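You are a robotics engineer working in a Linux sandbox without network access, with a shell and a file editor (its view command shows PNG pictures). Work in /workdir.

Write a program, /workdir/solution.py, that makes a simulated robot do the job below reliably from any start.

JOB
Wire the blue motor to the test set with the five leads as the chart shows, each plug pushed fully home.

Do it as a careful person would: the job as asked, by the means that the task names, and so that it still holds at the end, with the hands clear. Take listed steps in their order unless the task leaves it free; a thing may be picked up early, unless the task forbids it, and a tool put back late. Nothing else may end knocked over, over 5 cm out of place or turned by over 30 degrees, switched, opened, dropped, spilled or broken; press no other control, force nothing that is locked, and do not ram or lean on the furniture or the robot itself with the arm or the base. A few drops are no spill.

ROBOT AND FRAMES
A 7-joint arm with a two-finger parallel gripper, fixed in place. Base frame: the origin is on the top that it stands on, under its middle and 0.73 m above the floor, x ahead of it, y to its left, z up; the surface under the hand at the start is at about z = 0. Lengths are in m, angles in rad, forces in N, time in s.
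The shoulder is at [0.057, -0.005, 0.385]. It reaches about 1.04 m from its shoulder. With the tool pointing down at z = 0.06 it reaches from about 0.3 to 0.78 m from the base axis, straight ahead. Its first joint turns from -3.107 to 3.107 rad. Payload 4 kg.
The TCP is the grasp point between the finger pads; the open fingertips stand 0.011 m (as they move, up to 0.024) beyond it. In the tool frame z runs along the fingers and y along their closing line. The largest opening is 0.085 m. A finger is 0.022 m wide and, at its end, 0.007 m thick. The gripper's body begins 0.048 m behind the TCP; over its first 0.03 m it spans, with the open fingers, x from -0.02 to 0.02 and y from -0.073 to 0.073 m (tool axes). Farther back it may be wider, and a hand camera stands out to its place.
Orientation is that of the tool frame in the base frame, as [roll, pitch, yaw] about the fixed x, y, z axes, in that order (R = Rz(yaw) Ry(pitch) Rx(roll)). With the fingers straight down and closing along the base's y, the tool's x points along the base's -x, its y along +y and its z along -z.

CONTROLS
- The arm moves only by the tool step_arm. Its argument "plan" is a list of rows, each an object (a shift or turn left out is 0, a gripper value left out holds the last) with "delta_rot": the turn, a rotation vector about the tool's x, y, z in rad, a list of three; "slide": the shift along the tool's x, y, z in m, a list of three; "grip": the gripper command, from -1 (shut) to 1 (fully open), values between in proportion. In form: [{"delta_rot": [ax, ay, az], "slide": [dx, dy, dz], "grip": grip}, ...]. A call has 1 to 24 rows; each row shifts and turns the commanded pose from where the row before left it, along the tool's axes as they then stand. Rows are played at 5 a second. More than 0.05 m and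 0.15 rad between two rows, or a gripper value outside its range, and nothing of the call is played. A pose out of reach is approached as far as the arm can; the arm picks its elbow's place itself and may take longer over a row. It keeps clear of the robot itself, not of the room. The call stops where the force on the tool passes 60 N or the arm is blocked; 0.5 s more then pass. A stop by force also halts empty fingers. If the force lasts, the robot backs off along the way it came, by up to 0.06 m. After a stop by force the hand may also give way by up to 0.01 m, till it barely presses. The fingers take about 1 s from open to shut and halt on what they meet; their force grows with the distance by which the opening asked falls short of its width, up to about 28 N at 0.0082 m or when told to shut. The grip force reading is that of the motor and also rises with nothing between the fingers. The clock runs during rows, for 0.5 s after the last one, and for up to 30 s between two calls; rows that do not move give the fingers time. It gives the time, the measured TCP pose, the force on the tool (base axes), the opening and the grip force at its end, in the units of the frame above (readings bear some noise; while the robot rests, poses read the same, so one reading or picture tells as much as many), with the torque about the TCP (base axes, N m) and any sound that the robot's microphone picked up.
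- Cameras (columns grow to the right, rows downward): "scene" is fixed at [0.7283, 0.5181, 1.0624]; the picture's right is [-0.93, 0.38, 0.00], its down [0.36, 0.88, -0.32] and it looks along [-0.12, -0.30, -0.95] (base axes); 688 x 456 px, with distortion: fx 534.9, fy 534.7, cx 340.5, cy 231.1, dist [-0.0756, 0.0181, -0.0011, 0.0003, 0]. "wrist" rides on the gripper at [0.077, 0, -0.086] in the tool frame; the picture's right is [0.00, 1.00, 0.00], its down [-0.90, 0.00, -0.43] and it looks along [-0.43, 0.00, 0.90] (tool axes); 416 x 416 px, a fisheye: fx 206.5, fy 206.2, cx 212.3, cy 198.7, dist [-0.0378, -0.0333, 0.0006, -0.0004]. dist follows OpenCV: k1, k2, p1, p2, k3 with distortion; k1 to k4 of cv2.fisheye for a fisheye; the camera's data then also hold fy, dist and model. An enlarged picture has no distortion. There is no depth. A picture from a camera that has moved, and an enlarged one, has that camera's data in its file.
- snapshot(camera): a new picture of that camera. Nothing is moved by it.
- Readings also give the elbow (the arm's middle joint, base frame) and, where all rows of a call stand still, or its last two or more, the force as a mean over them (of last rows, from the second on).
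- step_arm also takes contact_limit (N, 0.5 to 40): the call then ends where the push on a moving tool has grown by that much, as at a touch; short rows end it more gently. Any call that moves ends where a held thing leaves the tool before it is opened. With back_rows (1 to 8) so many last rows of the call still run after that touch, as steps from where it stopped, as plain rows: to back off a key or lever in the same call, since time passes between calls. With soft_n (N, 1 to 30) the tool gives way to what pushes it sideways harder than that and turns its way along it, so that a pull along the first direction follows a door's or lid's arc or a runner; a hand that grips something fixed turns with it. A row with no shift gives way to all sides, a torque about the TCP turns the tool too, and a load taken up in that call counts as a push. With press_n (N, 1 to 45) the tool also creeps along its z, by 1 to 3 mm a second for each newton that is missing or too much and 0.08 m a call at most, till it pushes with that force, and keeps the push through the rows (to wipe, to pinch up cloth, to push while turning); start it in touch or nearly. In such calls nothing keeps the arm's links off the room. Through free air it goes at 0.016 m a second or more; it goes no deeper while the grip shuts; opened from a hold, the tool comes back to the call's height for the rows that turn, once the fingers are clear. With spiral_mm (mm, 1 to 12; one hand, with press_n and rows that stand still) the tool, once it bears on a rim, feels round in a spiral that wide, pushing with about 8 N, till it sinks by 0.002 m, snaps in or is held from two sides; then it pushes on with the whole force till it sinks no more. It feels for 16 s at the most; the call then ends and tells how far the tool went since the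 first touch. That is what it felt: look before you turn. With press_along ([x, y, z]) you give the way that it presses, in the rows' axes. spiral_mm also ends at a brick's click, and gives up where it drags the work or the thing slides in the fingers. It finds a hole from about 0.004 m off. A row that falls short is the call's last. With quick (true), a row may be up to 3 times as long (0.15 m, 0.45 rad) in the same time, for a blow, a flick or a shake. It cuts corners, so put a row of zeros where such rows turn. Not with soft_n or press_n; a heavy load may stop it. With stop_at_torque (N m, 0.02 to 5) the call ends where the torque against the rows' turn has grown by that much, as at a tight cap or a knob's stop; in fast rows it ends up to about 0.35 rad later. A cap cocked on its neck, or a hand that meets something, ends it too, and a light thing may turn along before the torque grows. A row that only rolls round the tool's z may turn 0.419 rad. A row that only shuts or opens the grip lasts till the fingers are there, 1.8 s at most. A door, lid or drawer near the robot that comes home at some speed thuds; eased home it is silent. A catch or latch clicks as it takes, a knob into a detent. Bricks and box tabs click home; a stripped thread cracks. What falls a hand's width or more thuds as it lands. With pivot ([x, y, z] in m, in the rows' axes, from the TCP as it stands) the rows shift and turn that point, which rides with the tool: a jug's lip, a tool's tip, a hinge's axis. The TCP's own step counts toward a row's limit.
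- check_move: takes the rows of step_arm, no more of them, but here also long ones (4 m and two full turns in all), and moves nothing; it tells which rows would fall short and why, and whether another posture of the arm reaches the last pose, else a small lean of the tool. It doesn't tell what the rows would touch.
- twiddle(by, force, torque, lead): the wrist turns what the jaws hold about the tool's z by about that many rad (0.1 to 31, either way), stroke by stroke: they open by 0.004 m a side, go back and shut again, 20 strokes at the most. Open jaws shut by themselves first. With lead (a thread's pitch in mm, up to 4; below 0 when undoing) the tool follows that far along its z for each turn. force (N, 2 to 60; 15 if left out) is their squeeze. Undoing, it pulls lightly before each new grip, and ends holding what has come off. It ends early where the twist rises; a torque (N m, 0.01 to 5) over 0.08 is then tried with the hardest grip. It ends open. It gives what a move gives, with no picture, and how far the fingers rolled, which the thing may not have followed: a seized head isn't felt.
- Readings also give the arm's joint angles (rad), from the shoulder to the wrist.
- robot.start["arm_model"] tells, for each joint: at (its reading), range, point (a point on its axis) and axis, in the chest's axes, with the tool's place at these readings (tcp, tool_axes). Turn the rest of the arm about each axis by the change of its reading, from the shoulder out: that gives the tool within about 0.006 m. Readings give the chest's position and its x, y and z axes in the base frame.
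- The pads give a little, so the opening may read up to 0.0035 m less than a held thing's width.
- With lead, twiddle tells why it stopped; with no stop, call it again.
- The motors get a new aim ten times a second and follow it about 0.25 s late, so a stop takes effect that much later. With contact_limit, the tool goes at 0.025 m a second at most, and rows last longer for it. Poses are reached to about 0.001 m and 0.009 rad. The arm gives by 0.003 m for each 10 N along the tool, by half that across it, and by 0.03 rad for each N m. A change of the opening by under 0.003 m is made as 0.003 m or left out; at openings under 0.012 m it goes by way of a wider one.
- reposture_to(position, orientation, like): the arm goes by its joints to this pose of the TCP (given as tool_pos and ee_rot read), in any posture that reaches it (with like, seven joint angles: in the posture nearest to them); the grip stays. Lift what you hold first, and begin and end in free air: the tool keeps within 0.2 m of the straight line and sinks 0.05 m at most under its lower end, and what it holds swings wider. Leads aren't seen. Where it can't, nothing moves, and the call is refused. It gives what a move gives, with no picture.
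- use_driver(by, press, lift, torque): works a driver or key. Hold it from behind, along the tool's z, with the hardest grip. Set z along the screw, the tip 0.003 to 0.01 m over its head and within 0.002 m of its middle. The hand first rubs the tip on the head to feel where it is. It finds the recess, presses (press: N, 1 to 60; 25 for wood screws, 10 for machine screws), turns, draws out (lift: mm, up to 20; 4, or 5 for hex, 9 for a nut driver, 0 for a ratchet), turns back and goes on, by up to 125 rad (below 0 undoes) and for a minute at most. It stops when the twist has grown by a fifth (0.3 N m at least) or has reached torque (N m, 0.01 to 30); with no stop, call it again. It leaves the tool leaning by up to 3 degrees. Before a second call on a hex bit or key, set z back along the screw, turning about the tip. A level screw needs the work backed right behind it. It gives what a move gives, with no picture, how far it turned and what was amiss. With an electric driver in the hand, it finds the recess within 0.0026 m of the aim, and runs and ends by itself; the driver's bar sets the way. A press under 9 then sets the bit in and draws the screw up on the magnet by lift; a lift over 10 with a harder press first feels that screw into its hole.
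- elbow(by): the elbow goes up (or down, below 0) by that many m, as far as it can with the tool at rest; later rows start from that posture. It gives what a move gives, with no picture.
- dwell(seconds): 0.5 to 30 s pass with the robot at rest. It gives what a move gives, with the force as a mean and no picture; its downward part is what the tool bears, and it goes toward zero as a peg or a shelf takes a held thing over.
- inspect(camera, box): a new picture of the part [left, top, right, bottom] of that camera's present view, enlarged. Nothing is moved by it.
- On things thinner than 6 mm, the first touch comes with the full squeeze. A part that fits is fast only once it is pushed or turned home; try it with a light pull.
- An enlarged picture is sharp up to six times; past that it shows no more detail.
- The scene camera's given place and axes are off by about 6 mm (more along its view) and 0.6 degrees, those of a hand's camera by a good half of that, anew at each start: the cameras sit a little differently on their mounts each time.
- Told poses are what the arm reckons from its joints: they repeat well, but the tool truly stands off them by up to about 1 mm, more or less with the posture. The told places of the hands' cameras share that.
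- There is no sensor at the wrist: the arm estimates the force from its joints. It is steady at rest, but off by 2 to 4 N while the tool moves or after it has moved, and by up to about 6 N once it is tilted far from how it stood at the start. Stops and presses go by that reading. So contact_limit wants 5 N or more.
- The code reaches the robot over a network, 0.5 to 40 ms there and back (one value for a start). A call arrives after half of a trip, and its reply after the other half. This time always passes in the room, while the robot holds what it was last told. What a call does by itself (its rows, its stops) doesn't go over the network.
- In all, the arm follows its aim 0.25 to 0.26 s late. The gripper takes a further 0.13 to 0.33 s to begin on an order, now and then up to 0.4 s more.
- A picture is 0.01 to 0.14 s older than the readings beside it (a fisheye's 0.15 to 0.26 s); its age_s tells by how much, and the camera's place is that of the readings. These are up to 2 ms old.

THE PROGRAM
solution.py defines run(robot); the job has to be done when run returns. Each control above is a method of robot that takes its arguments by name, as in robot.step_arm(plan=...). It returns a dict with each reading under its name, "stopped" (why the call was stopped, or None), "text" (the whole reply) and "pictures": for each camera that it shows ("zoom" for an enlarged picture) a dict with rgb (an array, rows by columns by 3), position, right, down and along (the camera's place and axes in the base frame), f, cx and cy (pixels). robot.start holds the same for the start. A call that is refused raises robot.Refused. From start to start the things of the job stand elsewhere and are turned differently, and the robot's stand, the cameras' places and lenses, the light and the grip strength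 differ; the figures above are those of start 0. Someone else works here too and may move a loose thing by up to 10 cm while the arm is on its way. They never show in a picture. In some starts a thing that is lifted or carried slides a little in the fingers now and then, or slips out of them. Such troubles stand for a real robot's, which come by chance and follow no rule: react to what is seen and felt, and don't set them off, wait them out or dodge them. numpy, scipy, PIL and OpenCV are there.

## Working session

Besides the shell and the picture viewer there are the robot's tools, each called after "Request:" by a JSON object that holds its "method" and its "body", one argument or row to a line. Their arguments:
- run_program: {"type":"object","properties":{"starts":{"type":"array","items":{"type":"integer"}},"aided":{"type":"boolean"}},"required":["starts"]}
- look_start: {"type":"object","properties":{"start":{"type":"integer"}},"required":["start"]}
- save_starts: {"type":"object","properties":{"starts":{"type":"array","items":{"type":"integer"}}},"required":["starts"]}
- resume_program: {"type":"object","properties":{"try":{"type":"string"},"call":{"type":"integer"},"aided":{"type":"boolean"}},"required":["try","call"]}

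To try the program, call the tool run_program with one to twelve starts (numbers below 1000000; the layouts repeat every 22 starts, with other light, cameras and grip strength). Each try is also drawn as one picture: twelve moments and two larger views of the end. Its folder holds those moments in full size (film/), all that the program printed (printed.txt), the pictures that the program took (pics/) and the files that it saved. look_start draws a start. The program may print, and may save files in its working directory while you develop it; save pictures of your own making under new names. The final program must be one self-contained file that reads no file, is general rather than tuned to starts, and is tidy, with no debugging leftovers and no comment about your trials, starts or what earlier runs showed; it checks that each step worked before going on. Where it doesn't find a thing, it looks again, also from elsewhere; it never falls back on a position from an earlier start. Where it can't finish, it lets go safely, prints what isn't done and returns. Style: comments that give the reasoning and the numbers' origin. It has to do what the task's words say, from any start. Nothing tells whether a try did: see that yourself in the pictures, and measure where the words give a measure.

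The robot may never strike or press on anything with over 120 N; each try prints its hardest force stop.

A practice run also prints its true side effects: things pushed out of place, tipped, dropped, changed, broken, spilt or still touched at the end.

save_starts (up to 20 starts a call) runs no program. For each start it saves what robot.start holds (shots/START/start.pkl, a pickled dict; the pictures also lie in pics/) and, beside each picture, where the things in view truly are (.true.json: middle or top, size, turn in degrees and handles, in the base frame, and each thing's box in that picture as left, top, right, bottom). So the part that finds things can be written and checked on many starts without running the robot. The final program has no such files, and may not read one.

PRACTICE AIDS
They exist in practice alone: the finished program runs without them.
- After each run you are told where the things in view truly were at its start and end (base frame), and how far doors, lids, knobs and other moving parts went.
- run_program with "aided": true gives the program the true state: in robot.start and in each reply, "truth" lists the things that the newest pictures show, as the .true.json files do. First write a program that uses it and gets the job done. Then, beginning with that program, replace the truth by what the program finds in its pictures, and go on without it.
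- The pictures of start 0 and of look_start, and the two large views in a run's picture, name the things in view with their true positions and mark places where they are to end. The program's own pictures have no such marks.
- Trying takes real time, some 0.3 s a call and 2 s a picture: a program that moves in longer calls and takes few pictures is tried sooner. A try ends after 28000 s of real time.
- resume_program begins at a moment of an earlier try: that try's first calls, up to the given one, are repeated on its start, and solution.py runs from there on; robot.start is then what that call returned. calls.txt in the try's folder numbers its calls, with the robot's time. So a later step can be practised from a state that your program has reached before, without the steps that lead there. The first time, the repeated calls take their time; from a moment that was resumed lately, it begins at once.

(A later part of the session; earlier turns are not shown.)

```bash
cd /workdir && cat src/b_see.py src/c_plugs.py
```

```text
# ---------------------------------------------------------------- pictures

class Picture:
    """A picture with its camera; `mount` corrects the told camera pose."""

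    def __init__(self, data, mount):
        self.data, self.rgb = data, data["rgb"].astype(np.float32)
        axes = np.array([data["right"], data["down"], data["along"]]).T
        self.told = frame(data["position"], Rotation.from_matrix(axes).as_matrix())
        self.pose = self.told @ mount
        self.focal = np.array([data["f"], data.get("fy", data["f"])])
        self.centre = np.array([data["cx"], data["cy"]])

    def project(self, points):
        local = (np.asarray(points, float) - self.pose[:3, 3]) @ self.pose[:3, :3]
        off_axis = np.hypot(local[..., 0], local[..., 1]) + 1e-9
        angle = np.arctan2(off_axis, local[..., 2])
        # Only the radial terms count here; a fisheye has four, a plain lens two, an enlarged picture none.
        is_fisheye = self.data.get("model") == "fisheye"
        radius = angle if is_fisheye else np.tan(angle)
        radius = radius * np.polyval([*self.data.get("dist", [])[:4 if is_fisheye else 2][::-1], 1], radius ** 2)
        radius = np.where(angle < 1.15, radius, 50.0)      # the lens's circle ends at 66 degrees
        return local[..., :2] * (radius / off_axis)[..., None] * self.focal + self.centre

    def rays(self, pixels):
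        """Directions in the camera's frame; for enlarged pictures, which have no distortion."""
        return np.c_[(pixels - self.centre) / self.focal, np.ones(len(pixels))]

    def shows(self, points):
        pixels = self.project(points)
        return np.all((pixels > 1) & (pixels < np.array(self.rgb.shape[1::-1]) - 2), axis=-1)

    def sample(self, points, image=None):
        """The picture (or an image of its size) at a two-dimensional array of points."""
        pixels = self.project(points).astype(np.float32)
        return cv2.remap(self.rgb if image is None else image, pixels[..., 0], pixels[..., 1], cv2.INTER_LINEAR)


def plane_grid(pose, half_u, half_v, pitch):
    """Points on a frame's x-y plane: columns along its x, rows along its y."""
    u, v = np.meshgrid(*[np.arange(-round(h / pitch), round(h / pitch) + 1) * pitch for h in (half_u, half_v)])
    return apply(pose, np.dstack([u, v, np.zeros_like(u)]))


def meet_plane(camera, rays, plane):
    """Where a camera's rays meet a frame's x-y plane, in that frame."""
    local = inverse(plane) @ camera
    directions = rays @ local[:3, :3].T
    return local[:2, 3] - directions[:, :2] * (local[2, 3] / directions[:, 2:])


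def find_edge(picture, bench):
    """The bench's front edge as a frame with x along it, and its contrast (a log ratio).

    It is the long straight step from light to dark within 0.15 m of the frame `bench`.
    """
    pitch, best = 0.002, (-1.0, None)
    light = np.log(picture.rgb.sum(2) + 12)
    for yaw in rad(np.arange(-16, 16.1, 0.5)):
        middle = bench @ flat_frame(-0.12, 0, 0, yaw)
        grid = plane_grid(middle, 0.42, 0.16, pitch)[:, ::5]
        top = np.where(picture.shows(grid), picture.sample(grid, light), np.nan)
        # The median along the edge passes over plugs, the arm and what stands on the floor.
        steps = np.nan_to_num(top[:-8] + top[2:-6] - top[6:-2] - top[8:]) / 2
        scores = np.median(steps, axis=1) + 0.5 * np.clip(steps, 0, 0.6).mean(1)
        if scores.max() > best[0]:
            best = (scores.max(), middle @ frame((0, (scores.argmax() + 4) * pitch - 0.16, 0)))
    return best


# ---------------------------------------------------------------- finding the panels

PAINT = {"red": (190, 50, 45), "black": (45, 45, 45), "yellow": (220, 190, 45),
         "blue": (50, 90, 180), "green": (60, 140, 70)}


def panel_sketch(device, pitch):
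    """A drawing of a panel from above, with the grid of plane_grid."""
    is_motor = device.name == "motor"
    u, v = plane_grid(frame(), *((0.058, 0.046) if is_motor else (0.114, 0.064)), pitch)[..., :2].transpose(2, 0, 1)

    def patch(u0, v0, half_u, half_v):
        return (np.abs(u - u0) < half_u) & (np.abs(v - v0) < half_v)

    sketch = np.zeros(u.shape + (3,), np.float32)
    if is_motor:
        sketch[:] = (45, 85, 135)
        sketch[patch(0, 0, 0.055, 0.043)] = 60
    else:
        sketch[:] = 200
        for side in (-1, 1):        # the two meters: a dark frame round a light dial
            sketch[patch(side * 0.079, -0.032, 0.028, 0.025)] = 50
            sketch[patch(side * 0.079, -0.036, 0.025, 0.017)] = 205
    for colour, (set_socket, motor_socket) in CHART.items():
        u0, v0 = device.sockets[motor_socket if is_motor else set_socket]
        sketch[np.hypot(u - u0, v - v0) < RING_RADIUS] = 160 if is_motor else PAINT[colour]
    return cv2.GaussianBlur(sketch, (0, 0), 0.8)


def match_panel(picture, device, centre, reach, yaws):
    """The panel's likeliest pose within `reach` of `centre`, and the correlation there."""
    pitch = 0.003
    sketch = panel_sketch(device, pitch)
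    half = reach + 0.13
    top = cv2.GaussianBlur(picture.sample(plane_grid(frame((*centre[:2], device.height)), half, half, pitch / 2)),
                           (0, 0), 1.0)
    size = 2 * round(half / pitch) + 1
    best = (-1.0, None)
    for yaw in yaws:
        axes = 2 * turn(UP * yaw)[:2, :2]
        to_top = np.c_[axes, (len(top) - 1) / 2 - axes @ np.full(2, (size - 1) / 2)]
        turned = cv2.warpAffine(top, to_top, (size, size), flags=cv2.INTER_LINEAR | cv2.WARP_INVERSE_MAP,
                                borderValue=(128, 128, 128))
        # A faint chequer keeps the correlation finite where the picture is blank.
        turned[::2, ::2] += 8
        _, score, _, corner = cv2.minMaxLoc(cv2.matchTemplate(turned, sketch, cv2.TM_CCOEFF_NORMED))
        if score > best[0]:
            middle = (np.array(corner) + (np.array(sketch.shape[1::-1]) - size) / 2) * pitch
            best = (score, flat_frame(*centre[:2], device.height, yaw) @ frame((*middle, 0)))
    return best


def ring_rays(picture, socket, reach):
    """Camera rays to the outer edge of the socket ring within `reach` of a pose, or None."""
    pitch = 0.0004
    if not picture.shows(socket[:3, 3]):
        return None
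    grid = plane_grid(socket, reach + 0.011, reach + 0.011, pitch)
    # Square roots even out the contrast between lit and shaded parts.
    tones = np.sqrt(picture.rgb)
    top = cv2.GaussianBlur(picture.sample(grid, tones), (0, 0), 1.0)
    du, dv = cv2.Sobel(top, cv2.CV_32F, 1, 0), cv2.Sobel(top, cv2.CV_32F, 0, 1)
    # Each place votes with the slope across a circle round it; the sum is taken with
    # its sign, as a ring differs from the panel in the same way all round.
    span = 2 * round(reach / pitch) + 1
    around = np.linspace(0, 2 * np.pi, 48, endpoint=False)
    spokes = np.c_[np.cos(around), np.sin(around)]
    votes = np.zeros((span, span, 3), np.float32)
    for spoke in spokes:
        column, row = np.round((len(top) - span) / 2 + spoke * RING_RADIUS / pitch).astype(int)
        window = np.s_[row:row + span, column:column + span]
        votes += np.clip(spoke[0] * du[window] + spoke[1] * dv[window], -5, 5)
    row, column = np.unravel_index(np.linalg.norm(votes, axis=2).argmax(), (span, span))
    contrast = votes[row, column] / (np.linalg.norm(votes[row, column]) + 1e-6)
    middle = (np.array([column, row]) - (span - 1) / 2) * pitch

    radii = RING_RADIUS + np.linspace(-0.002, 0.002, 41)
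    local = middle + spokes[:, None] * radii[:, None]
    points = apply(socket, np.dstack([local, np.zeros(local.shape[:2])]))
    profile = picture.sample(points) @ contrast
    slope = np.gradient(cv2.GaussianBlur(profile, (0, 1), 2.5), axis=1)
    peak = slope[:, 3:-3].argmax(1) + 3
    before, at, after = (slope[np.arange(len(peak)), peak + k] for k in (-1, 0, 1))
    radius = radii[peak] + 1e-4 * np.clip((after - before) / (2 * (2 * at - before - after) + 1e-6), -1, 1)
    edge = middle + spokes * radius[:, None]
    clear = (at > max(0.5, 0.3 * np.median(at))) & picture.shows(points[:, -1])
    keep = clear
    for tolerance in (0.001, 0.0005, 0.0003):       # shed what doesn't lie on one circle
        if keep.sum() < 26:
            return None
        basis = np.c_[spokes, np.ones(len(spokes))]
        keep = clear & (np.abs(basis @ np.linalg.lstsq(basis[keep], radius[keep], rcond=None)[0] - radius) < tolerance)
    if keep.sum() < 26 or abs(np.mean(radius[keep]) - RING_RADIUS) > 0.0009:
        return None
    return picture.rays(picture.project(apply(socket, np.c_[edge[keep], np.zeros(keep.sum())])))


def find_rings(picture, device, reach):
    rings = {name: ring_rays(picture, device.socket(name), reach) for name in device.sockets if name not in device.wired}
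    return {name: rays for name, rays in rings.items() if rays is not None}


def ring_misfit(camera, panel, sockets, rings):
    return np.concatenate([np.linalg.norm(meet_plane(camera, rays, panel) - sockets[name], axis=1) - RING_RADIUS
                           for name, rays in rings.items()])


def fit_panel(picture, device, rings, slack):
    """The panel pose that puts the rings where they are seen, and the misfit that is left.

    `slack` is how far it may be from the known one: three shifts, three turns.
    """
    def misfit(change):
        return ring_misfit(picture.pose, device.pose @ nudge(change * slack), device.sockets, rings)

    # Edge points are good to 0.0001 m, but neighbours share their errors.
    fit = least_squares(lambda change: np.r_[misfit(change) / 0.0003, change], np.zeros(6), loss="soft_l1")
    return device.pose @ nudge(fit.x * slack), np.sqrt(np.mean(misfit(fit.x) ** 2))


def calibrate(sightings):
    """The camera's mount and the devices' poses that explain all (picture, device, rings)."""
    devices = list(dict.fromkeys(device for _, device, _ in sightings))
    # Scales of the unknowns: the mount is told to about 0.0035 m and 0.006 rad; a device
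    # stands on the bench, or with one side on a cable; told tool poses are good to 0.0005 m.
    mount_scale = np.r_[[0.0035] * 3, [0.006] * 3]
    device_scale = np.array([0.02, 0.02, 0.002, 0.005, 0.01, 0.1])
    view_scale = np.r_[[0.0004] * 3, [0.001] * 3]

    def unpack(x):
        x = x.reshape(-1, 6)
        poses = {device: flat_frame(*device.pose[:2, 3], device.height, bearing(device.pose[:3, 0]))
                 @ nudge(row * device_scale) for device, row in zip(devices, x[1:])}
        return nudge(x[0] * mount_scale), poses, x[1 + len(devices):]

    def misfit(x):
        mount, poses, views = unpack(x)
        return np.concatenate([
            ring_misfit(picture.told @ mount @ nudge(view * view_scale), poses[device], device.sockets, rings) / 0.0003
            for (picture, device, rings), view in zip(sightings, views)] + [x])

    return unpack(least_squares(misfit, np.zeros(6 * (1 + len(devices) + len(sightings)))).x)[:2]


# ---------------------------------------------------------------- finding plugs

# Hue (degrees) and strength of each lead's colour, as log ratios to the grey bench;
# in these terms light and colour cast drop out.
TINTS = {"red": (1, 0.75), "yellow": (56, 0.85), "green": (131, 0.43), "blue": (-143, 0.71)}
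BODY_MIDDLE = np.array([0.0, 0.0, -BODY / 2])


def ramp(value, zero, one):
    return np.clip((value - zero) / (one - zero), 0, 1).astype(np.float32)


def plug_patch(across, along):
    """Points in a plug's middle plane, in its frame."""
    return np.array([(0, y, z) for z in along for y in across])


def hidden(eye, points, boxes):
    """Which of the points lie behind one of the boxes."""
    covered = np.zeros(np.shape(points)[:-1], bool)
    for box in boxes:
        start = apply(inverse(box.pose), eye)
        sight = apply(inverse(box.pose), points) - start + 1e-9
        a, b = (-box.half - start) / sight, (box.half - start) / sight
        covered |= np.maximum(np.minimum(a, b).max(-1), 0) < np.minimum(np.maximum(a, b).min(-1), 1)
    return covered


def climb(score, reach, rounds):
    """The small motion (shifts, rotation vector) with the best score, on ever finer grids."""
    reach = np.array(reach, float)
    grid = np.array(list(itertools.product(*[np.linspace(-1, 1, 5) if r else [0] for r in reach])))
    best = np.zeros(6)
    for level in range(rounds):
        trials = best + grid * reach / 2 ** level
        best = trials[score(trials).argmax()]
    return best


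def moved(plug, changes, points):
    """Points of a plug, for each of several small motions about its body's middle."""
    turned = (points - BODY_MIDDLE) @ turn(changes[:, 3:]).transpose(0, 2, 1)
    return apply(plug, turned + BODY_MIDDLE + changes[:, None, :3])


def after(plug, change):
    return plug @ frame(BODY_MIDDLE) @ nudge(change) @ frame(-BODY_MIDDLE)


def outline(plug, eye, side_length):
    """Points on the body's edges as seen from `eye`, and directions across them.

    These are its sides for `side_length` from the front, its front rim and its rear rim.
    """
    eye = apply(inverse(plug), eye)
    angles = np.arange(8) * np.pi / 4 + np.pi / 8
    angles = angles[np.argsort(wrap(angles - bearing(eye)))]
    corners = np.c_[np.cos(angles), np.sin(angles), np.zeros(8)] * PLUG_RADIUS / np.cos(np.pi / 8)
    aside = wrap(bearing((eye - corners).T) - bearing(eye))
    first, last = aside.argmax(), aside.argmin()
    across = np.cross(UP, eye) / np.hypot(*eye[:2])
    sides = [corners[k] - UP * back for k in (first, last) for back in np.arange(0.002, side_length, 0.0015)]
    near, far = corners[first:last + 1], np.vstack([corners[last:], corners[:first + 1]])
    # From behind, the near half of the front rim is the outline; from in front, the far half.
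    rims = [a + part * (b - a) for rim in (near if eye[2] < 0 else far, near - UP * BODY)
            for a, b in zip(rim, rim[1:]) for part in np.linspace(0.1, 0.9, 5)]
    return np.array(sides + rims), np.array([across] * len(sides) + [UP] * len(rims))


def edge_strengths(picture, plug, side_length, width):
    """A function that tells, for small motions of the plug, the contrast at each outline point."""
    points, across = outline(plug, picture.pose[:3, 3], side_length)
    pixel = np.linalg.norm(plug[:3, 3] - picture.pose[:3, 3]) / picture.focal[0]
    width = max(width, 1.5 * pixel)
    smooth = cv2.GaussianBlur(np.sqrt(picture.rgb), (0, 0), 0.6 * width / pixel)

    def strengths(changes):
        one, other = (picture.sample(moved(plug, changes, points + side * width * across), smooth) for side in (-1, 1))
        # The root keeps a few strong foreign edges from outvoting the many right ones.
        return np.sqrt(np.linalg.norm(one - other, axis=2))

    return strengths


def fit_outline(picture, plug, reach, side_length=BODY):
    """The pose within about `reach` at which the plug's outline lies on the picture's edges."""
    for width, part in ((0.0008, 1.0), (0.0003, 0.3)):
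        strengths = edge_strengths(picture, plug, side_length, width)
        plug = after(plug, climb(lambda changes: strengths(changes).sum(1), np.array(reach) * part, 4))
    return plug


def fit_held(picture, plug):
    """Where a plug really is that should be at that pose between the pads.

    The pads leave it free to slide and to swing in their plane.  The camera lies in that
    plane, so it sees the swing only as a change of length.  A shift in depth that explains
    the length puts the pin's tip where the swing does, within a tenth; so shifts will do.
    """
    ray = apply(inverse(plug), picture.pose[:3, 3]) - BODY_MIDDLE
    changes = np.array([np.r_[depth * ray / np.linalg.norm(ray) + UP * along, 0, 0, 0]
                        for depth in np.arange(-0.008, 0.0081, 0.001) for along in np.arange(-0.01, 0.0101, 0.0004)])
    # The sides mirror in the pads, so only their first 0.007 m count.
    rims = edge_strengths(picture, plug, 0.0, 0.0004)(changes).reshape(len(changes), 2, -1).mean(2)
    plug = after(plug, changes[rims.prod(1).argmax()])
    return fit_outline(picture, plug, (0.001, 0.0008, 0.0005, 0, 0, 0), side_length=0.007)


class Plug:
    """A plug that lies loose, and the view in which it was seen."""

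    def __init__(self, colour, pose, likeness, view):
        self.colour, self.pose, self.likeness, self.view = colour, pose, likeness, view
        self.middle = apply(pose, BODY_MIDDLE)
        self.yaw = bearing(pose[:3, 2])

    def boxes(self):
        return [Box(self.pose, (-PLUG_RADIUS, -PLUG_RADIUS, -BODY - 0.002), (PLUG_RADIUS, PLUG_RADIUS, 0)),
                Box(self.pose, (-PLUG_RADIUS, -0.003, -BODY - TAPER), (0.003, 0.003, PIN))]


class BenchView:
    """A picture of the bench, as maps of how much each pixel looks like each lead."""

    def __init__(self, picture, centre, radius, boxes):
        self.picture, self.boxes = picture, boxes
        self.grid = plane_grid(frame((*centre[:2], PLUG_RADIUS)), radius, radius, 0.002)
        self.in_sight = self.sees(self.grid)
        # The bench is the lightest large thing there; the floor and shadows are darker.
        colours = picture.sample(self.grid)[self.in_sight]
        colours = colours if len(colours) > 100 else picture.rgb.reshape(-1, 3)
        colours = colours[np.argsort(colours.sum(1))]
        white = np.median(colours[len(colours) * 7 // 10:len(colours) * 19 // 20], axis=0)
        red, green, blue = np.log((cv2.GaussianBlur(picture.rgb, (0, 0), 0.6) + 4) / (white + 4)).transpose(2, 0, 1)
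        tint = (2 * red - green - blue) / np.sqrt(6) + 1j * (green - blue) / np.sqrt(2)
        self.paint = {colour: ramp(np.abs(tint) / strength, 0.25, 0.7)
                      * ramp(np.abs(wrap(np.angle(tint) - rad(hue))), rad(32), rad(18))
                      for colour, (hue, strength) in TINTS.items()}
        # Black is told from shadow by being narrow: darker than all within 0.01 m of it.
        dark = -(red + green + blue) / 3 * ramp(np.abs(tint), 0.33, 0.2)
        width = 2 * round(0.01 * picture.focal[0] / np.linalg.norm(picture.pose[:3, 3] - centre)) + 1
        narrow = cv2.morphologyEx(dark.astype(np.float32), cv2.MORPH_TOPHAT, np.ones((width, width)))
        self.paint["black"] = ramp(narrow, 0.2, 0.75)

    def sees(self, points):
        return self.picture.shows(points) & ~hidden(self.picture.pose[:3, 3], points, self.boxes)

    def shares(self, colour, plug, changes):
        """The share of that colour in the body's two halves, and in four patches round it."""
        along = np.linspace(-BODY + 0.003, -0.003, 8)
        patches = [plug_patch([y], along) for y in (-0.004, 0.004, -0.0105, 0.0105)]
        patches += [plug_patch([-0.006, -0.005, 0.005, 0.006], z) for z in ((0.005, 0.008), (-0.036, -0.038))]
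        paint = self.picture.sample(moved(plug, changes, np.vstack(patches)), self.paint[colour])
        return paint.reshape(len(changes), 6, -1).mean(2)

    def plug_near(self, colour, spot):
        """The likeliest plug of that colour with its body at about the spot."""
        def contrast(changes):
            shares = self.shares(colour, pose, changes)
            return shares[:, :2].mean(1) - shares[:, 2:].mean(1)

        pose = lying_plug(*spot[:2], 0.0) @ frame(-BODY_MIDDLE)
        shifts = np.arange(-0.009, 0.01, 0.003)
        coarse = np.array([(0, y, z, yaw, 0, 0) for y in shifts for z in shifts for yaw in rad(np.arange(0, 180, 15))])
        pose = after(pose, coarse[contrast(coarse).argmax()])
        pose = after(pose, climb(contrast, (0, 0.002, 0.004, 0.15, 0, 0), 3))
        # The colour goes on at the cable's end, and stops at the pin's.
        tail = plug_patch(np.linspace(-0.004, 0.004, 7), -BODY - np.linspace(0.004, 0.028, 9))
        ends = np.array([np.zeros(6), (0, 0, 0, np.pi, 0, 0)])
        cable = self.picture.sample(moved(pose, ends, tail), self.paint[colour]).reshape(2, 9, 7).max(2).mean(1)
        pose = after(pose, ends[cable.argmax()])
        shares = self.shares(colour, pose, np.zeros((1, 6)))[0]
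        return Plug(colour, pose, shares[:2].min() - (shares[2:].max() + shares[2:].mean()) / 2, self)

    def plugs(self):
        """All loose plugs in sight, the likeliest first."""
        found = []
        for colour, paint in self.paint.items():
            top = self.picture.sample(self.grid, paint)
            # Blobs as wide as a plug: blurred by 0.005 m, less blurred by 0.014 m.
            blobs = (cv2.GaussianBlur(top, (0, 0), 2.5) - cv2.GaussianBlur(top, (0, 0), 7)) * self.in_sight
            peaks = (blobs > 0.22) & (blobs == cv2.dilate(blobs, np.ones((7, 7))))
            found += [self.plug_near(colour, spot) for spot in self.grid[peaks][np.argsort(-blobs[peaks])[:16]]]
        plugs = []
        for plug in sorted(found, key=lambda plug: -plug.likeness):
            twin = any(other.colour == plug.colour and np.linalg.norm(other.middle - plug.middle) < 0.035 for other in plugs)
            if plug.likeness > 0.45 and not twin:
                plugs.append(plug)
        return plugs

    def paint_at(self, points, but=None):
        """How much the points look like any lead, or any `but` the one of that colour."""
        return self.picture.sample(points, np.max([paint for colour, paint in self.paint.items() if colour != but], 0))

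    def clutter(self, plug, across, along, but=None):
        """The most lead colour in a patch given in a lying plug's frame."""
        return self.paint_at(apply(plug, plug_patch(across, along))[None], but).max()

    def bare_radius(self, points, but):
        """How far the bench is seen to be bare round the points, but for one lead."""
        bare = self.in_sight & (self.paint_at(self.grid, but) < 0.4)
        radius = cv2.distanceTransform(np.pad(bare, 1).astype(np.uint8), cv2.DIST_L2, 5) * 0.002
        cells = np.clip(np.round((points - self.grid[0, 0])[..., :2] / 0.002).astype(int) + 1, 0, len(radius) - 1)
        return radius[cells[..., 1], cells[..., 0]]
```

```bash
cd /workdir && for f in exp.py rec.py dbg.sh summ.py lib.py lay.py plan_test.py rp.py sub.py ov.py mont.py show.py build.sh solution.py; do echo "#### $f"; cat $f; done; ls runs | tr '\n' ' '; df -h /workdir | tail -1
```

```text
#### exp.py
from sol import *
from rec import *
np.set_printoptions(precision=4,suppress=True,linewidth=200)
class W(Wiring):
    def debug(s,tag,*a):
        a=list(a)
        if len(a)>1 and getattr(a[-1],'shape',0)==(4,4):
            d=inverse(a[-2])@a[-1];a[-2:]=[np.round(d[:3,3]*1000,1)]
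        if a and isinstance(a[0],dict): a[0]=[round(float(v),3) for v in a[0].values()]
        out('DBG',tag,*a)
def run(robot):
    rb=Rec(robot);c=W(rb);rb.job=c
    try: c.work()
    finally: out('DBG ===== END',len(c.motor.wired)+len(c.test_set.wired),'real',round(time.time()-rb.t0))
#### rec.py
"""Development only: a robot proxy that records calls, pictures and truth."""
import pickle, time, numpy as np, cv2, traceback, sys, os
KNOWN=('time_s','tool_pos','ee_rot','contact_force','wrist_torque','finger_gap','gripper_force','joint angles','elbow','chest position','chest axes',"joints allow a turn about the tool's z of",'mean force')
def out(*a):
    with open('log.txt','a') as f: print(*a,file=f)
class Rec:
    def __init__(s,robot,n0=0):
        s._r=robot;s.start=robot.start;s.Refused=robot.Refused;s.n=n0;s.last=robot.start;s.t0=time.time()
        os.makedirs('rec',exist_ok=True)
        pickle.dump(robot.start,open('start.pkl','wb'))
        s.truth=robot.start.get('truth');s.job=None
    def __getattr__(s,name):
        f=getattr(s._r,name)
        def call(**k):
            s.n+=1
            who='/'.join(fr.name for fr in traceback.extract_stack()[:-1] if fr.filename.endswith('sol.py'))[-60:]
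            try: r=f(**k)
            except s.Refused as e:
                out(s.n,name,'REFUSED',e,who);raise
            if r.get('truth'): s.truth=r['truth']
            if 'tool_pos' in r:
                s.last=r
                extra=[l[:80] for l in r['text'].split('\n') if l.split(':')[0] not in KNOWN]
                out(s.n,name[:4],'t',r['time_s'],'p',r['tool_pos'],'F',r['contact_force'],'gap',r['finger_gap'],'q',np.round(r['joint angles'],1).tolist(),who.split('/',0)[0][-34:],extra or '')
            elif name=='check_move':
                if 'would fall short' in r['text']: out(s.n,'check',r['text'][:170],who[-30:])
            for cam,pic in r.get('pictures',{}).items():
                st={}
                if s.job is not None:
                    st=dict(mount=s.job.mount,motor=s.job.motor.pose,test_set=s.job.test_set.pose,wired=(dict(s.job.motor.wired),dict(s.job.test_set.wired)),bench=s.job.bench)
                pickle.dump(dict(pic=pic,last={a:b for a,b in s.last.items() if a not in('pictures','truth')},truth=r.get('truth'),who=who,state=st),open(f'rec/{s.n:04d}.pkl','wb'))
                out(s.n,'pic',cam,'f',pic['f'],who[-40:])
            return r
        return call
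#### dbg.sh
#!/bin/bash
for d in /workdir/runs/$1; do echo -n "## $(basename $d)"; awk '/^[0-9]/{n=$1} /^DBG/{ if ($2=="rings") next; if ($2=="=====") printf "\n[%s]", n; $1=""; printf "%s;", $0}' $d/log.txt | sed "s/===== //; s/  */ /g; s/\[ /[/g; s/'//g; s/np.float64//g; s/, /,/g; s/test set/set/; s/; the commanded pose is now the measured one//; s/0\.0*\([0-9]\)/.&/g; s/\.0\./\./g; s/TROUBLE/!!/g" | grep -v "${2:-zzzz}"; echo; done
#### summ.py
# per run: what the last truth says about the plugs, and device moves
from lib import *
for run in sorted(glob.glob('runs/'+sys.argv[1])):
    seen={};first={};moved=[]
    for f in sorted(glob.glob(run+'/rec/*.pkl')):
        d=pickle.load(open(f,'rb'))
        for t in d['truth'] or []:
            if t['name'] in('blue motor','motor test set','wiring chart'):
                if t['name'] in seen and np.linalg.norm(np.subtract(t['centre'],seen[t['name']]))>.004: moved.append((f[-8:-4],t['name'],np.round(np.subtract(t['centre'],seen[t['name']]),3).tolist()))
                seen[t['name']]=t['centre']
    print(run[5:],moved)
#### lib.py
from sol import *
import pickle,glob,json,time,sys
from mont import mont
np.set_printoptions(precision=4,suppress=True,linewidth=160)
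class FakeRobot:
    class Refused(Exception): pass
    def __init__(s,start): s.start=start
    def check_move(s,**k): return {}
def load(f,cls=None):
    d=pickle.load(open(f,'rb'));st=d['state']
    c=(cls or Wiring)(FakeRobot(pickle.load(open(f.rsplit('/',2)[0]+'/start.pkl','rb'))))
    c.arm.reading=d['last'];c.mount=st['mount'];c.motor.pose=st['motor'];c.test_set.pose=st['test_set'];c.motor.wired,c.test_set.wired=st['wired']
    if st['bench'] is not None: c.set_bench(st['bench'])
    return c,Picture(d['pic'],st['mount']),d
def recs(pat,who):
    for f in sorted(glob.glob(f'runs/{pat}/rec/*.pkl')):
        if who in pickle.load(open(f,'rb'))['who']: yield f
def draw(p,pts=(),label='',col=(255,0,255)):
    im=np.ascontiguousarray(p.rgb[...,::-1].astype(np.uint8))
    for x in (p.project(pts) if len(pts) else []): cv2.circle(im,(int(x[0]*8),int(x[1]*8)),8,col,-1,cv2.LINE_AA,3)
    cv2.putText(im,label,(4,14),0,0.5,(0,0,255),1);return im
def tag(f): return f.split('/')[1].replace('_start','/')+'/'+f[-8:-4]
#### lay.py
from lib import *
from dev import truth_plugs
import os
def truth(n):
    a=json.load(open(f'shots/{n}/pics/000_scene.true.json'));b=json.load(open(f'shots/{n}/pics/000_wrist.true.json'))
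    a=a if isinstance(a,list) else a['things'];b=b if isinstance(b,list) else b['things']
    for t in b:
        if not any(t['name']==s['name'] and np.allclose(t['centre'],s['centre'],atol=.002) for s in a): a.append(t)
    return a
def layout(n,cls=None):
    st=pickle.load(open(f'shots/{n}/start.pkl','rb'));c=(cls or Wiring)(FakeRobot(st))
    f=f'v/lay{n}.pkl'
    if not os.path.exists(f):
        for dev in c.devices:
            ok=c.spot(dev,Picture(st['pictures']['wrist'],np.eye(4)),np.array([.45,.1,.1]),.35)
            if not ok:
                p=st['pictures']['scene'];K=np.array([[p['f'],0,p['cx']],[0,p['fy'],p['cy']],[0,0,1]])
                q=dict(p,rgb=cv2.undistort(p['rgb'],K,np.array(p['dist'])))
                sc,pose=match_panel(Picture(q,np.eye(4)),dev,np.array([.5,.1,.1]),.4,rad(np.arange(-70,40,3)))
                print(n,dev.name,'scene',round(sc,2),np.round(pose[:3,3],3),[np.round(t['centre'],3) for t in truth(n) if t['name'] in ('blue motor','motor test set')])
                dev.pose=pose
        pickle.dump([d.pose for d in c.devices],open(f,'wb'))
    c.motor.pose,c.test_set.pose=pickle.load(open(f,'rb'))
    return c,truth(n)
if __name__=='__main__':
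  for n in range(22):
    c,T=layout(n);g=lambda s:[t for t in T if s in t['name']]
    if c.motor.pose is None or c.test_set.pose is None: continue
    ya=np.mean([bearing(np.subtract(*sorted([L['corners'][0],L['corners'][2]],key=lambda c:-c[0]))) for L in g('test lead')])
    B=inverse(flat_frame(*c.test_set.pose[:2,3],0,ya));f=lambda p:np.round(apply(B,p)[:2]*100).astype(int).tolist()
    r=f'{n:2d} y{np.degrees(ya):4.0f} base{f([0,0,0])} mot{f(c.motor.pose[:3,3])}{np.degrees(bearing(c.motor.pose[:3,0])-ya):4.0f} set{np.degrees(bearing(c.test_set.pose[:3,0])-ya):4.0f} '
    for col in('black','blue','red','green','yellow'):
        r+=col[:3]+str(sorted(f(t['centre']) for t in g(col+' plug')))[1:-1].replace(' ','')+' '
    print(r.replace(', ',','))
#### plan_test.py
from lay import *
def setup(n,cls=None):
    c,T=layout(n,cls)
    across=c.test_set.pose[:3,3]-c.motor.pose[:3,3]
    c.find_devices()
    P={}
    for col in CHART:
        for dev,(m,a) in zip(c.devices,sorted(truth_plugs(T,col),key=lambda x:apply(inverse(c.bench),x[0])[0])):
            p=m+a*0.0115;P[col,dev.name]=lying_plug(p[0],p[1],bearing(a))
    return c,P
LL=(-120,-105,-90,-75,-60,-45)
if __name__=='__main__':
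  for n in range(int(sys.argv[1]),22,2):
    c,P=setup(n);r=f'{n:2d} ';t=time.time()
    for dev in c.devices:
      for col,socks in CHART.items():
        sock=socks[dev is c.motor];plug=P[col,dev.name];g=FINE_GRIPS[0]
        for k in range(30):
            down,cl=c.descent(g,plug)
            if cl>=0.005: break
            plug=shifted(plug,c.bench[:3,1]*.01)
        if cl<0.005: r+=f'{col[:3]}:--- ';dev.wired[sock]=col;continue
        held=inverse(down[-1])@plug;B=c.obstacles()+[BENCH];res={}
        q0=c.arm.model.postures(down[0]);q1,m1=c.arm.model.follow(q0,in_steps(down[0],down[1:]),B)
        for lean,seat in c.seats(dev,sock,held):
            if round(np.degrees(lean)) not in LL: continue
            best=-np.inf
            for carry in itertools.islice(c.carries(down[-1],dev,seat,held),2):
                q2,m2=c.arm.model.follow(q1[m1>0],in_steps(down[-1],carry+[seat,seat@BACK_OFF]),B)
                if len(m2): best=max(best,np.minimum(m2,m1[m1>0]).max())
            res[round(np.degrees(lean))]=best
        f=lambda v:'.' if v is None else 'x' if v<0 else str(min(9,int(v*10)))
        r+=f'{col[:3]}{k or str()}:'+''.join(f(res.get(l)) for l in LL)+' ';dev.wired[sock]=col
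      r+='| '
    print(r,flush=True)
#### rp.py
# replay find_plug from records: rp(run, call number of the ===== line)
from lib import *
def rp(run,n,colour,cls=None):
    fs=[f for f in sorted(glob.glob(f'runs/{run}/rec/*.pkl')) if int(f[-8:-4])>n]
    ov=None
    for f in fs:
        who=pickle.load(open(f,'rb'))['who']
        if 'overlook' in who: ov=f
        elif 'find_plug/look_closer' in who: cl=f;break
    c,p,d=load(ov,cls);eye=p.pose[:3,3]
    ray=p.pose[:3,:3]@[0,-np.sin(rad(15)),np.cos(rad(15))];centre=eye-ray*eye[2]/ray[2]
    c.overview=c.bench_view(p,centre,.36);c.loose=c.overview.plugs()
    c2,p2,_=load(cl,cls);c.arm.reading=c2.arm.reading;c.enlarge=lambda pts:p2
    mid=p2.pose[:3,3]-p2.pose[:3,2]*p2.pose[2,3]/p2.pose[2,2]
    plug=min((x for x in c.loose if x.colour==colour),key=lambda x:np.linalg.norm(x.middle-mid))
    c.loose.remove(plug)
    return c,c.look_closer(plug)
def top(c,plug,marks=()):
    mid=c.on_bench(plug.middle);g=plane_grid(c.bench@frame((mid[0],-.16,.004)),.22,.18,.001)[::-1]
    im=np.ascontiguousarray(c.overview.picture.sample(g)[...,::-1].astype(np.uint8))
    px=lambda p:(int((c.on_bench(p)[0]-mid[0]+.22)*1000),int((.02-c.on_bench(p)[1])*1000))
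    for m in [plug.pose]+list(marks): cv2.arrowedLine(im,px(apply(m,(0,0,-.04))),px(apply(m,(0,0,.016))),(255,0,255) if m is plug.pose else (255,255,0),1)
    return im
#### sub.py
def sub(f,*pairs):
    s=open(f).read()
    for a,b in pairs:
        assert s.count(a)==1,(f,a,s.count(a))
        s=s.replace(a,b)
    open(f,'w').write(s)
def between(f,a,b,new):
    s=open(f).read();assert s.count(a)==1,(a,s.count(a));i=s.index(a);j=s.index(b,i) if b else len(s)
    open(f,'w').write(s[:i]+new+s[j:])
#### ov.py
from lib import *
# usage: ov.py run who cols height [from to]
run,who,cols,h=sys.argv[1:5];lo,hi=(int(x) for x in (sys.argv[5:7] or (0,9999)))
ims=[]
for f in sorted(glob.glob(f'runs/{run}/rec/*.pkl')):
    if not lo<=int(f[-8:-4])<=hi: continue
    d=pickle.load(open(f,'rb'))
    if not any(w in d['who'] for w in who.split(',')): continue
    im=np.ascontiguousarray(d['pic']['rgb'][...,::-1])
    if 'model' in d['pic']: im=np.ascontiguousarray(im[30:290,82:342])
    im=cv2.resize(im,(int(h),int(h)),interpolation=cv2.INTER_AREA if im.shape[0]>int(h) else cv2.INTER_CUBIC)
    cv2.putText(im,f[-8:-4]+' '+d['who'].split('/')[-2][:12],(4,14),0,0.5,(0,0,255),1);ims.append(im)
mont(ims,'v/m.png',int(cols),int(h))
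#### mont.py
import sys,cv2,numpy as np
def mont(files,out,cols=3,h=416):
    ims=[]
    for f in files:
        im=cv2.imread(f) if isinstance(f,str) else f
        im=cv2.resize(im,(int(im.shape[1]*h/im.shape[0]),h),interpolation=cv2.INTER_AREA if im.shape[0]>h else cv2.INTER_CUBIC)
        if isinstance(f,str): cv2.putText(im,f.split('/')[-1][:-4],(4,14),0,0.45,(0,0,255),1)
        ims.append(im)
    rows=[np.hstack(ims[i:i+cols]) for i in range(0,len(ims),cols)]
    W=max(r.shape[1] for r in rows)
    cv2.imwrite(out,np.vstack([np.pad(r,((0,0),(0,W-r.shape[1]),(0,0))) for r in rows]))
if __name__=='__main__':
    mont(sys.argv[3:],'/workdir/v/m.png',int(sys.argv[1]),int(sys.argv[2]))
#### show.py
import sys,pickle,cv2,numpy as np
from mont import mont
ims=[]
for f in sys.argv[3:]:
    d=pickle.load(open(f,'rb'));im=np.ascontiguousarray(d['pic']['rgb'][...,::-1])
    cv2.putText(im,f.split('/')[-3][4:]+'/'+f[-8:-4],(4,14),0,0.5,(0,0,255),1);ims.append(im)
mont(ims,'v/m.png',int(sys.argv[1]),int(sys.argv[2]))
#### build.sh
#!/bin/bash
cd /workdir; cat src/[a-z]_*.py > sol.py
#### solution.py
import sys
sys.path.insert(0,'/workdir')
from exp import run
003_start0 004_start2 005_start0 006_start0 007_start13 007_start15 008_start15 009_start15 010_start19 011_start10 012_start0 012_start13 012_start20 012_start5 013_start0 013_start20 014_start0 014_start20 014_start5 015_start22 015_start23 015_start24 015_start25 015_start26 015_start27 015_start28 015_start30 015_start31 015_start33 015_start34 015_start36 /dev/vda        252G  2.8G   79G   4% /
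```

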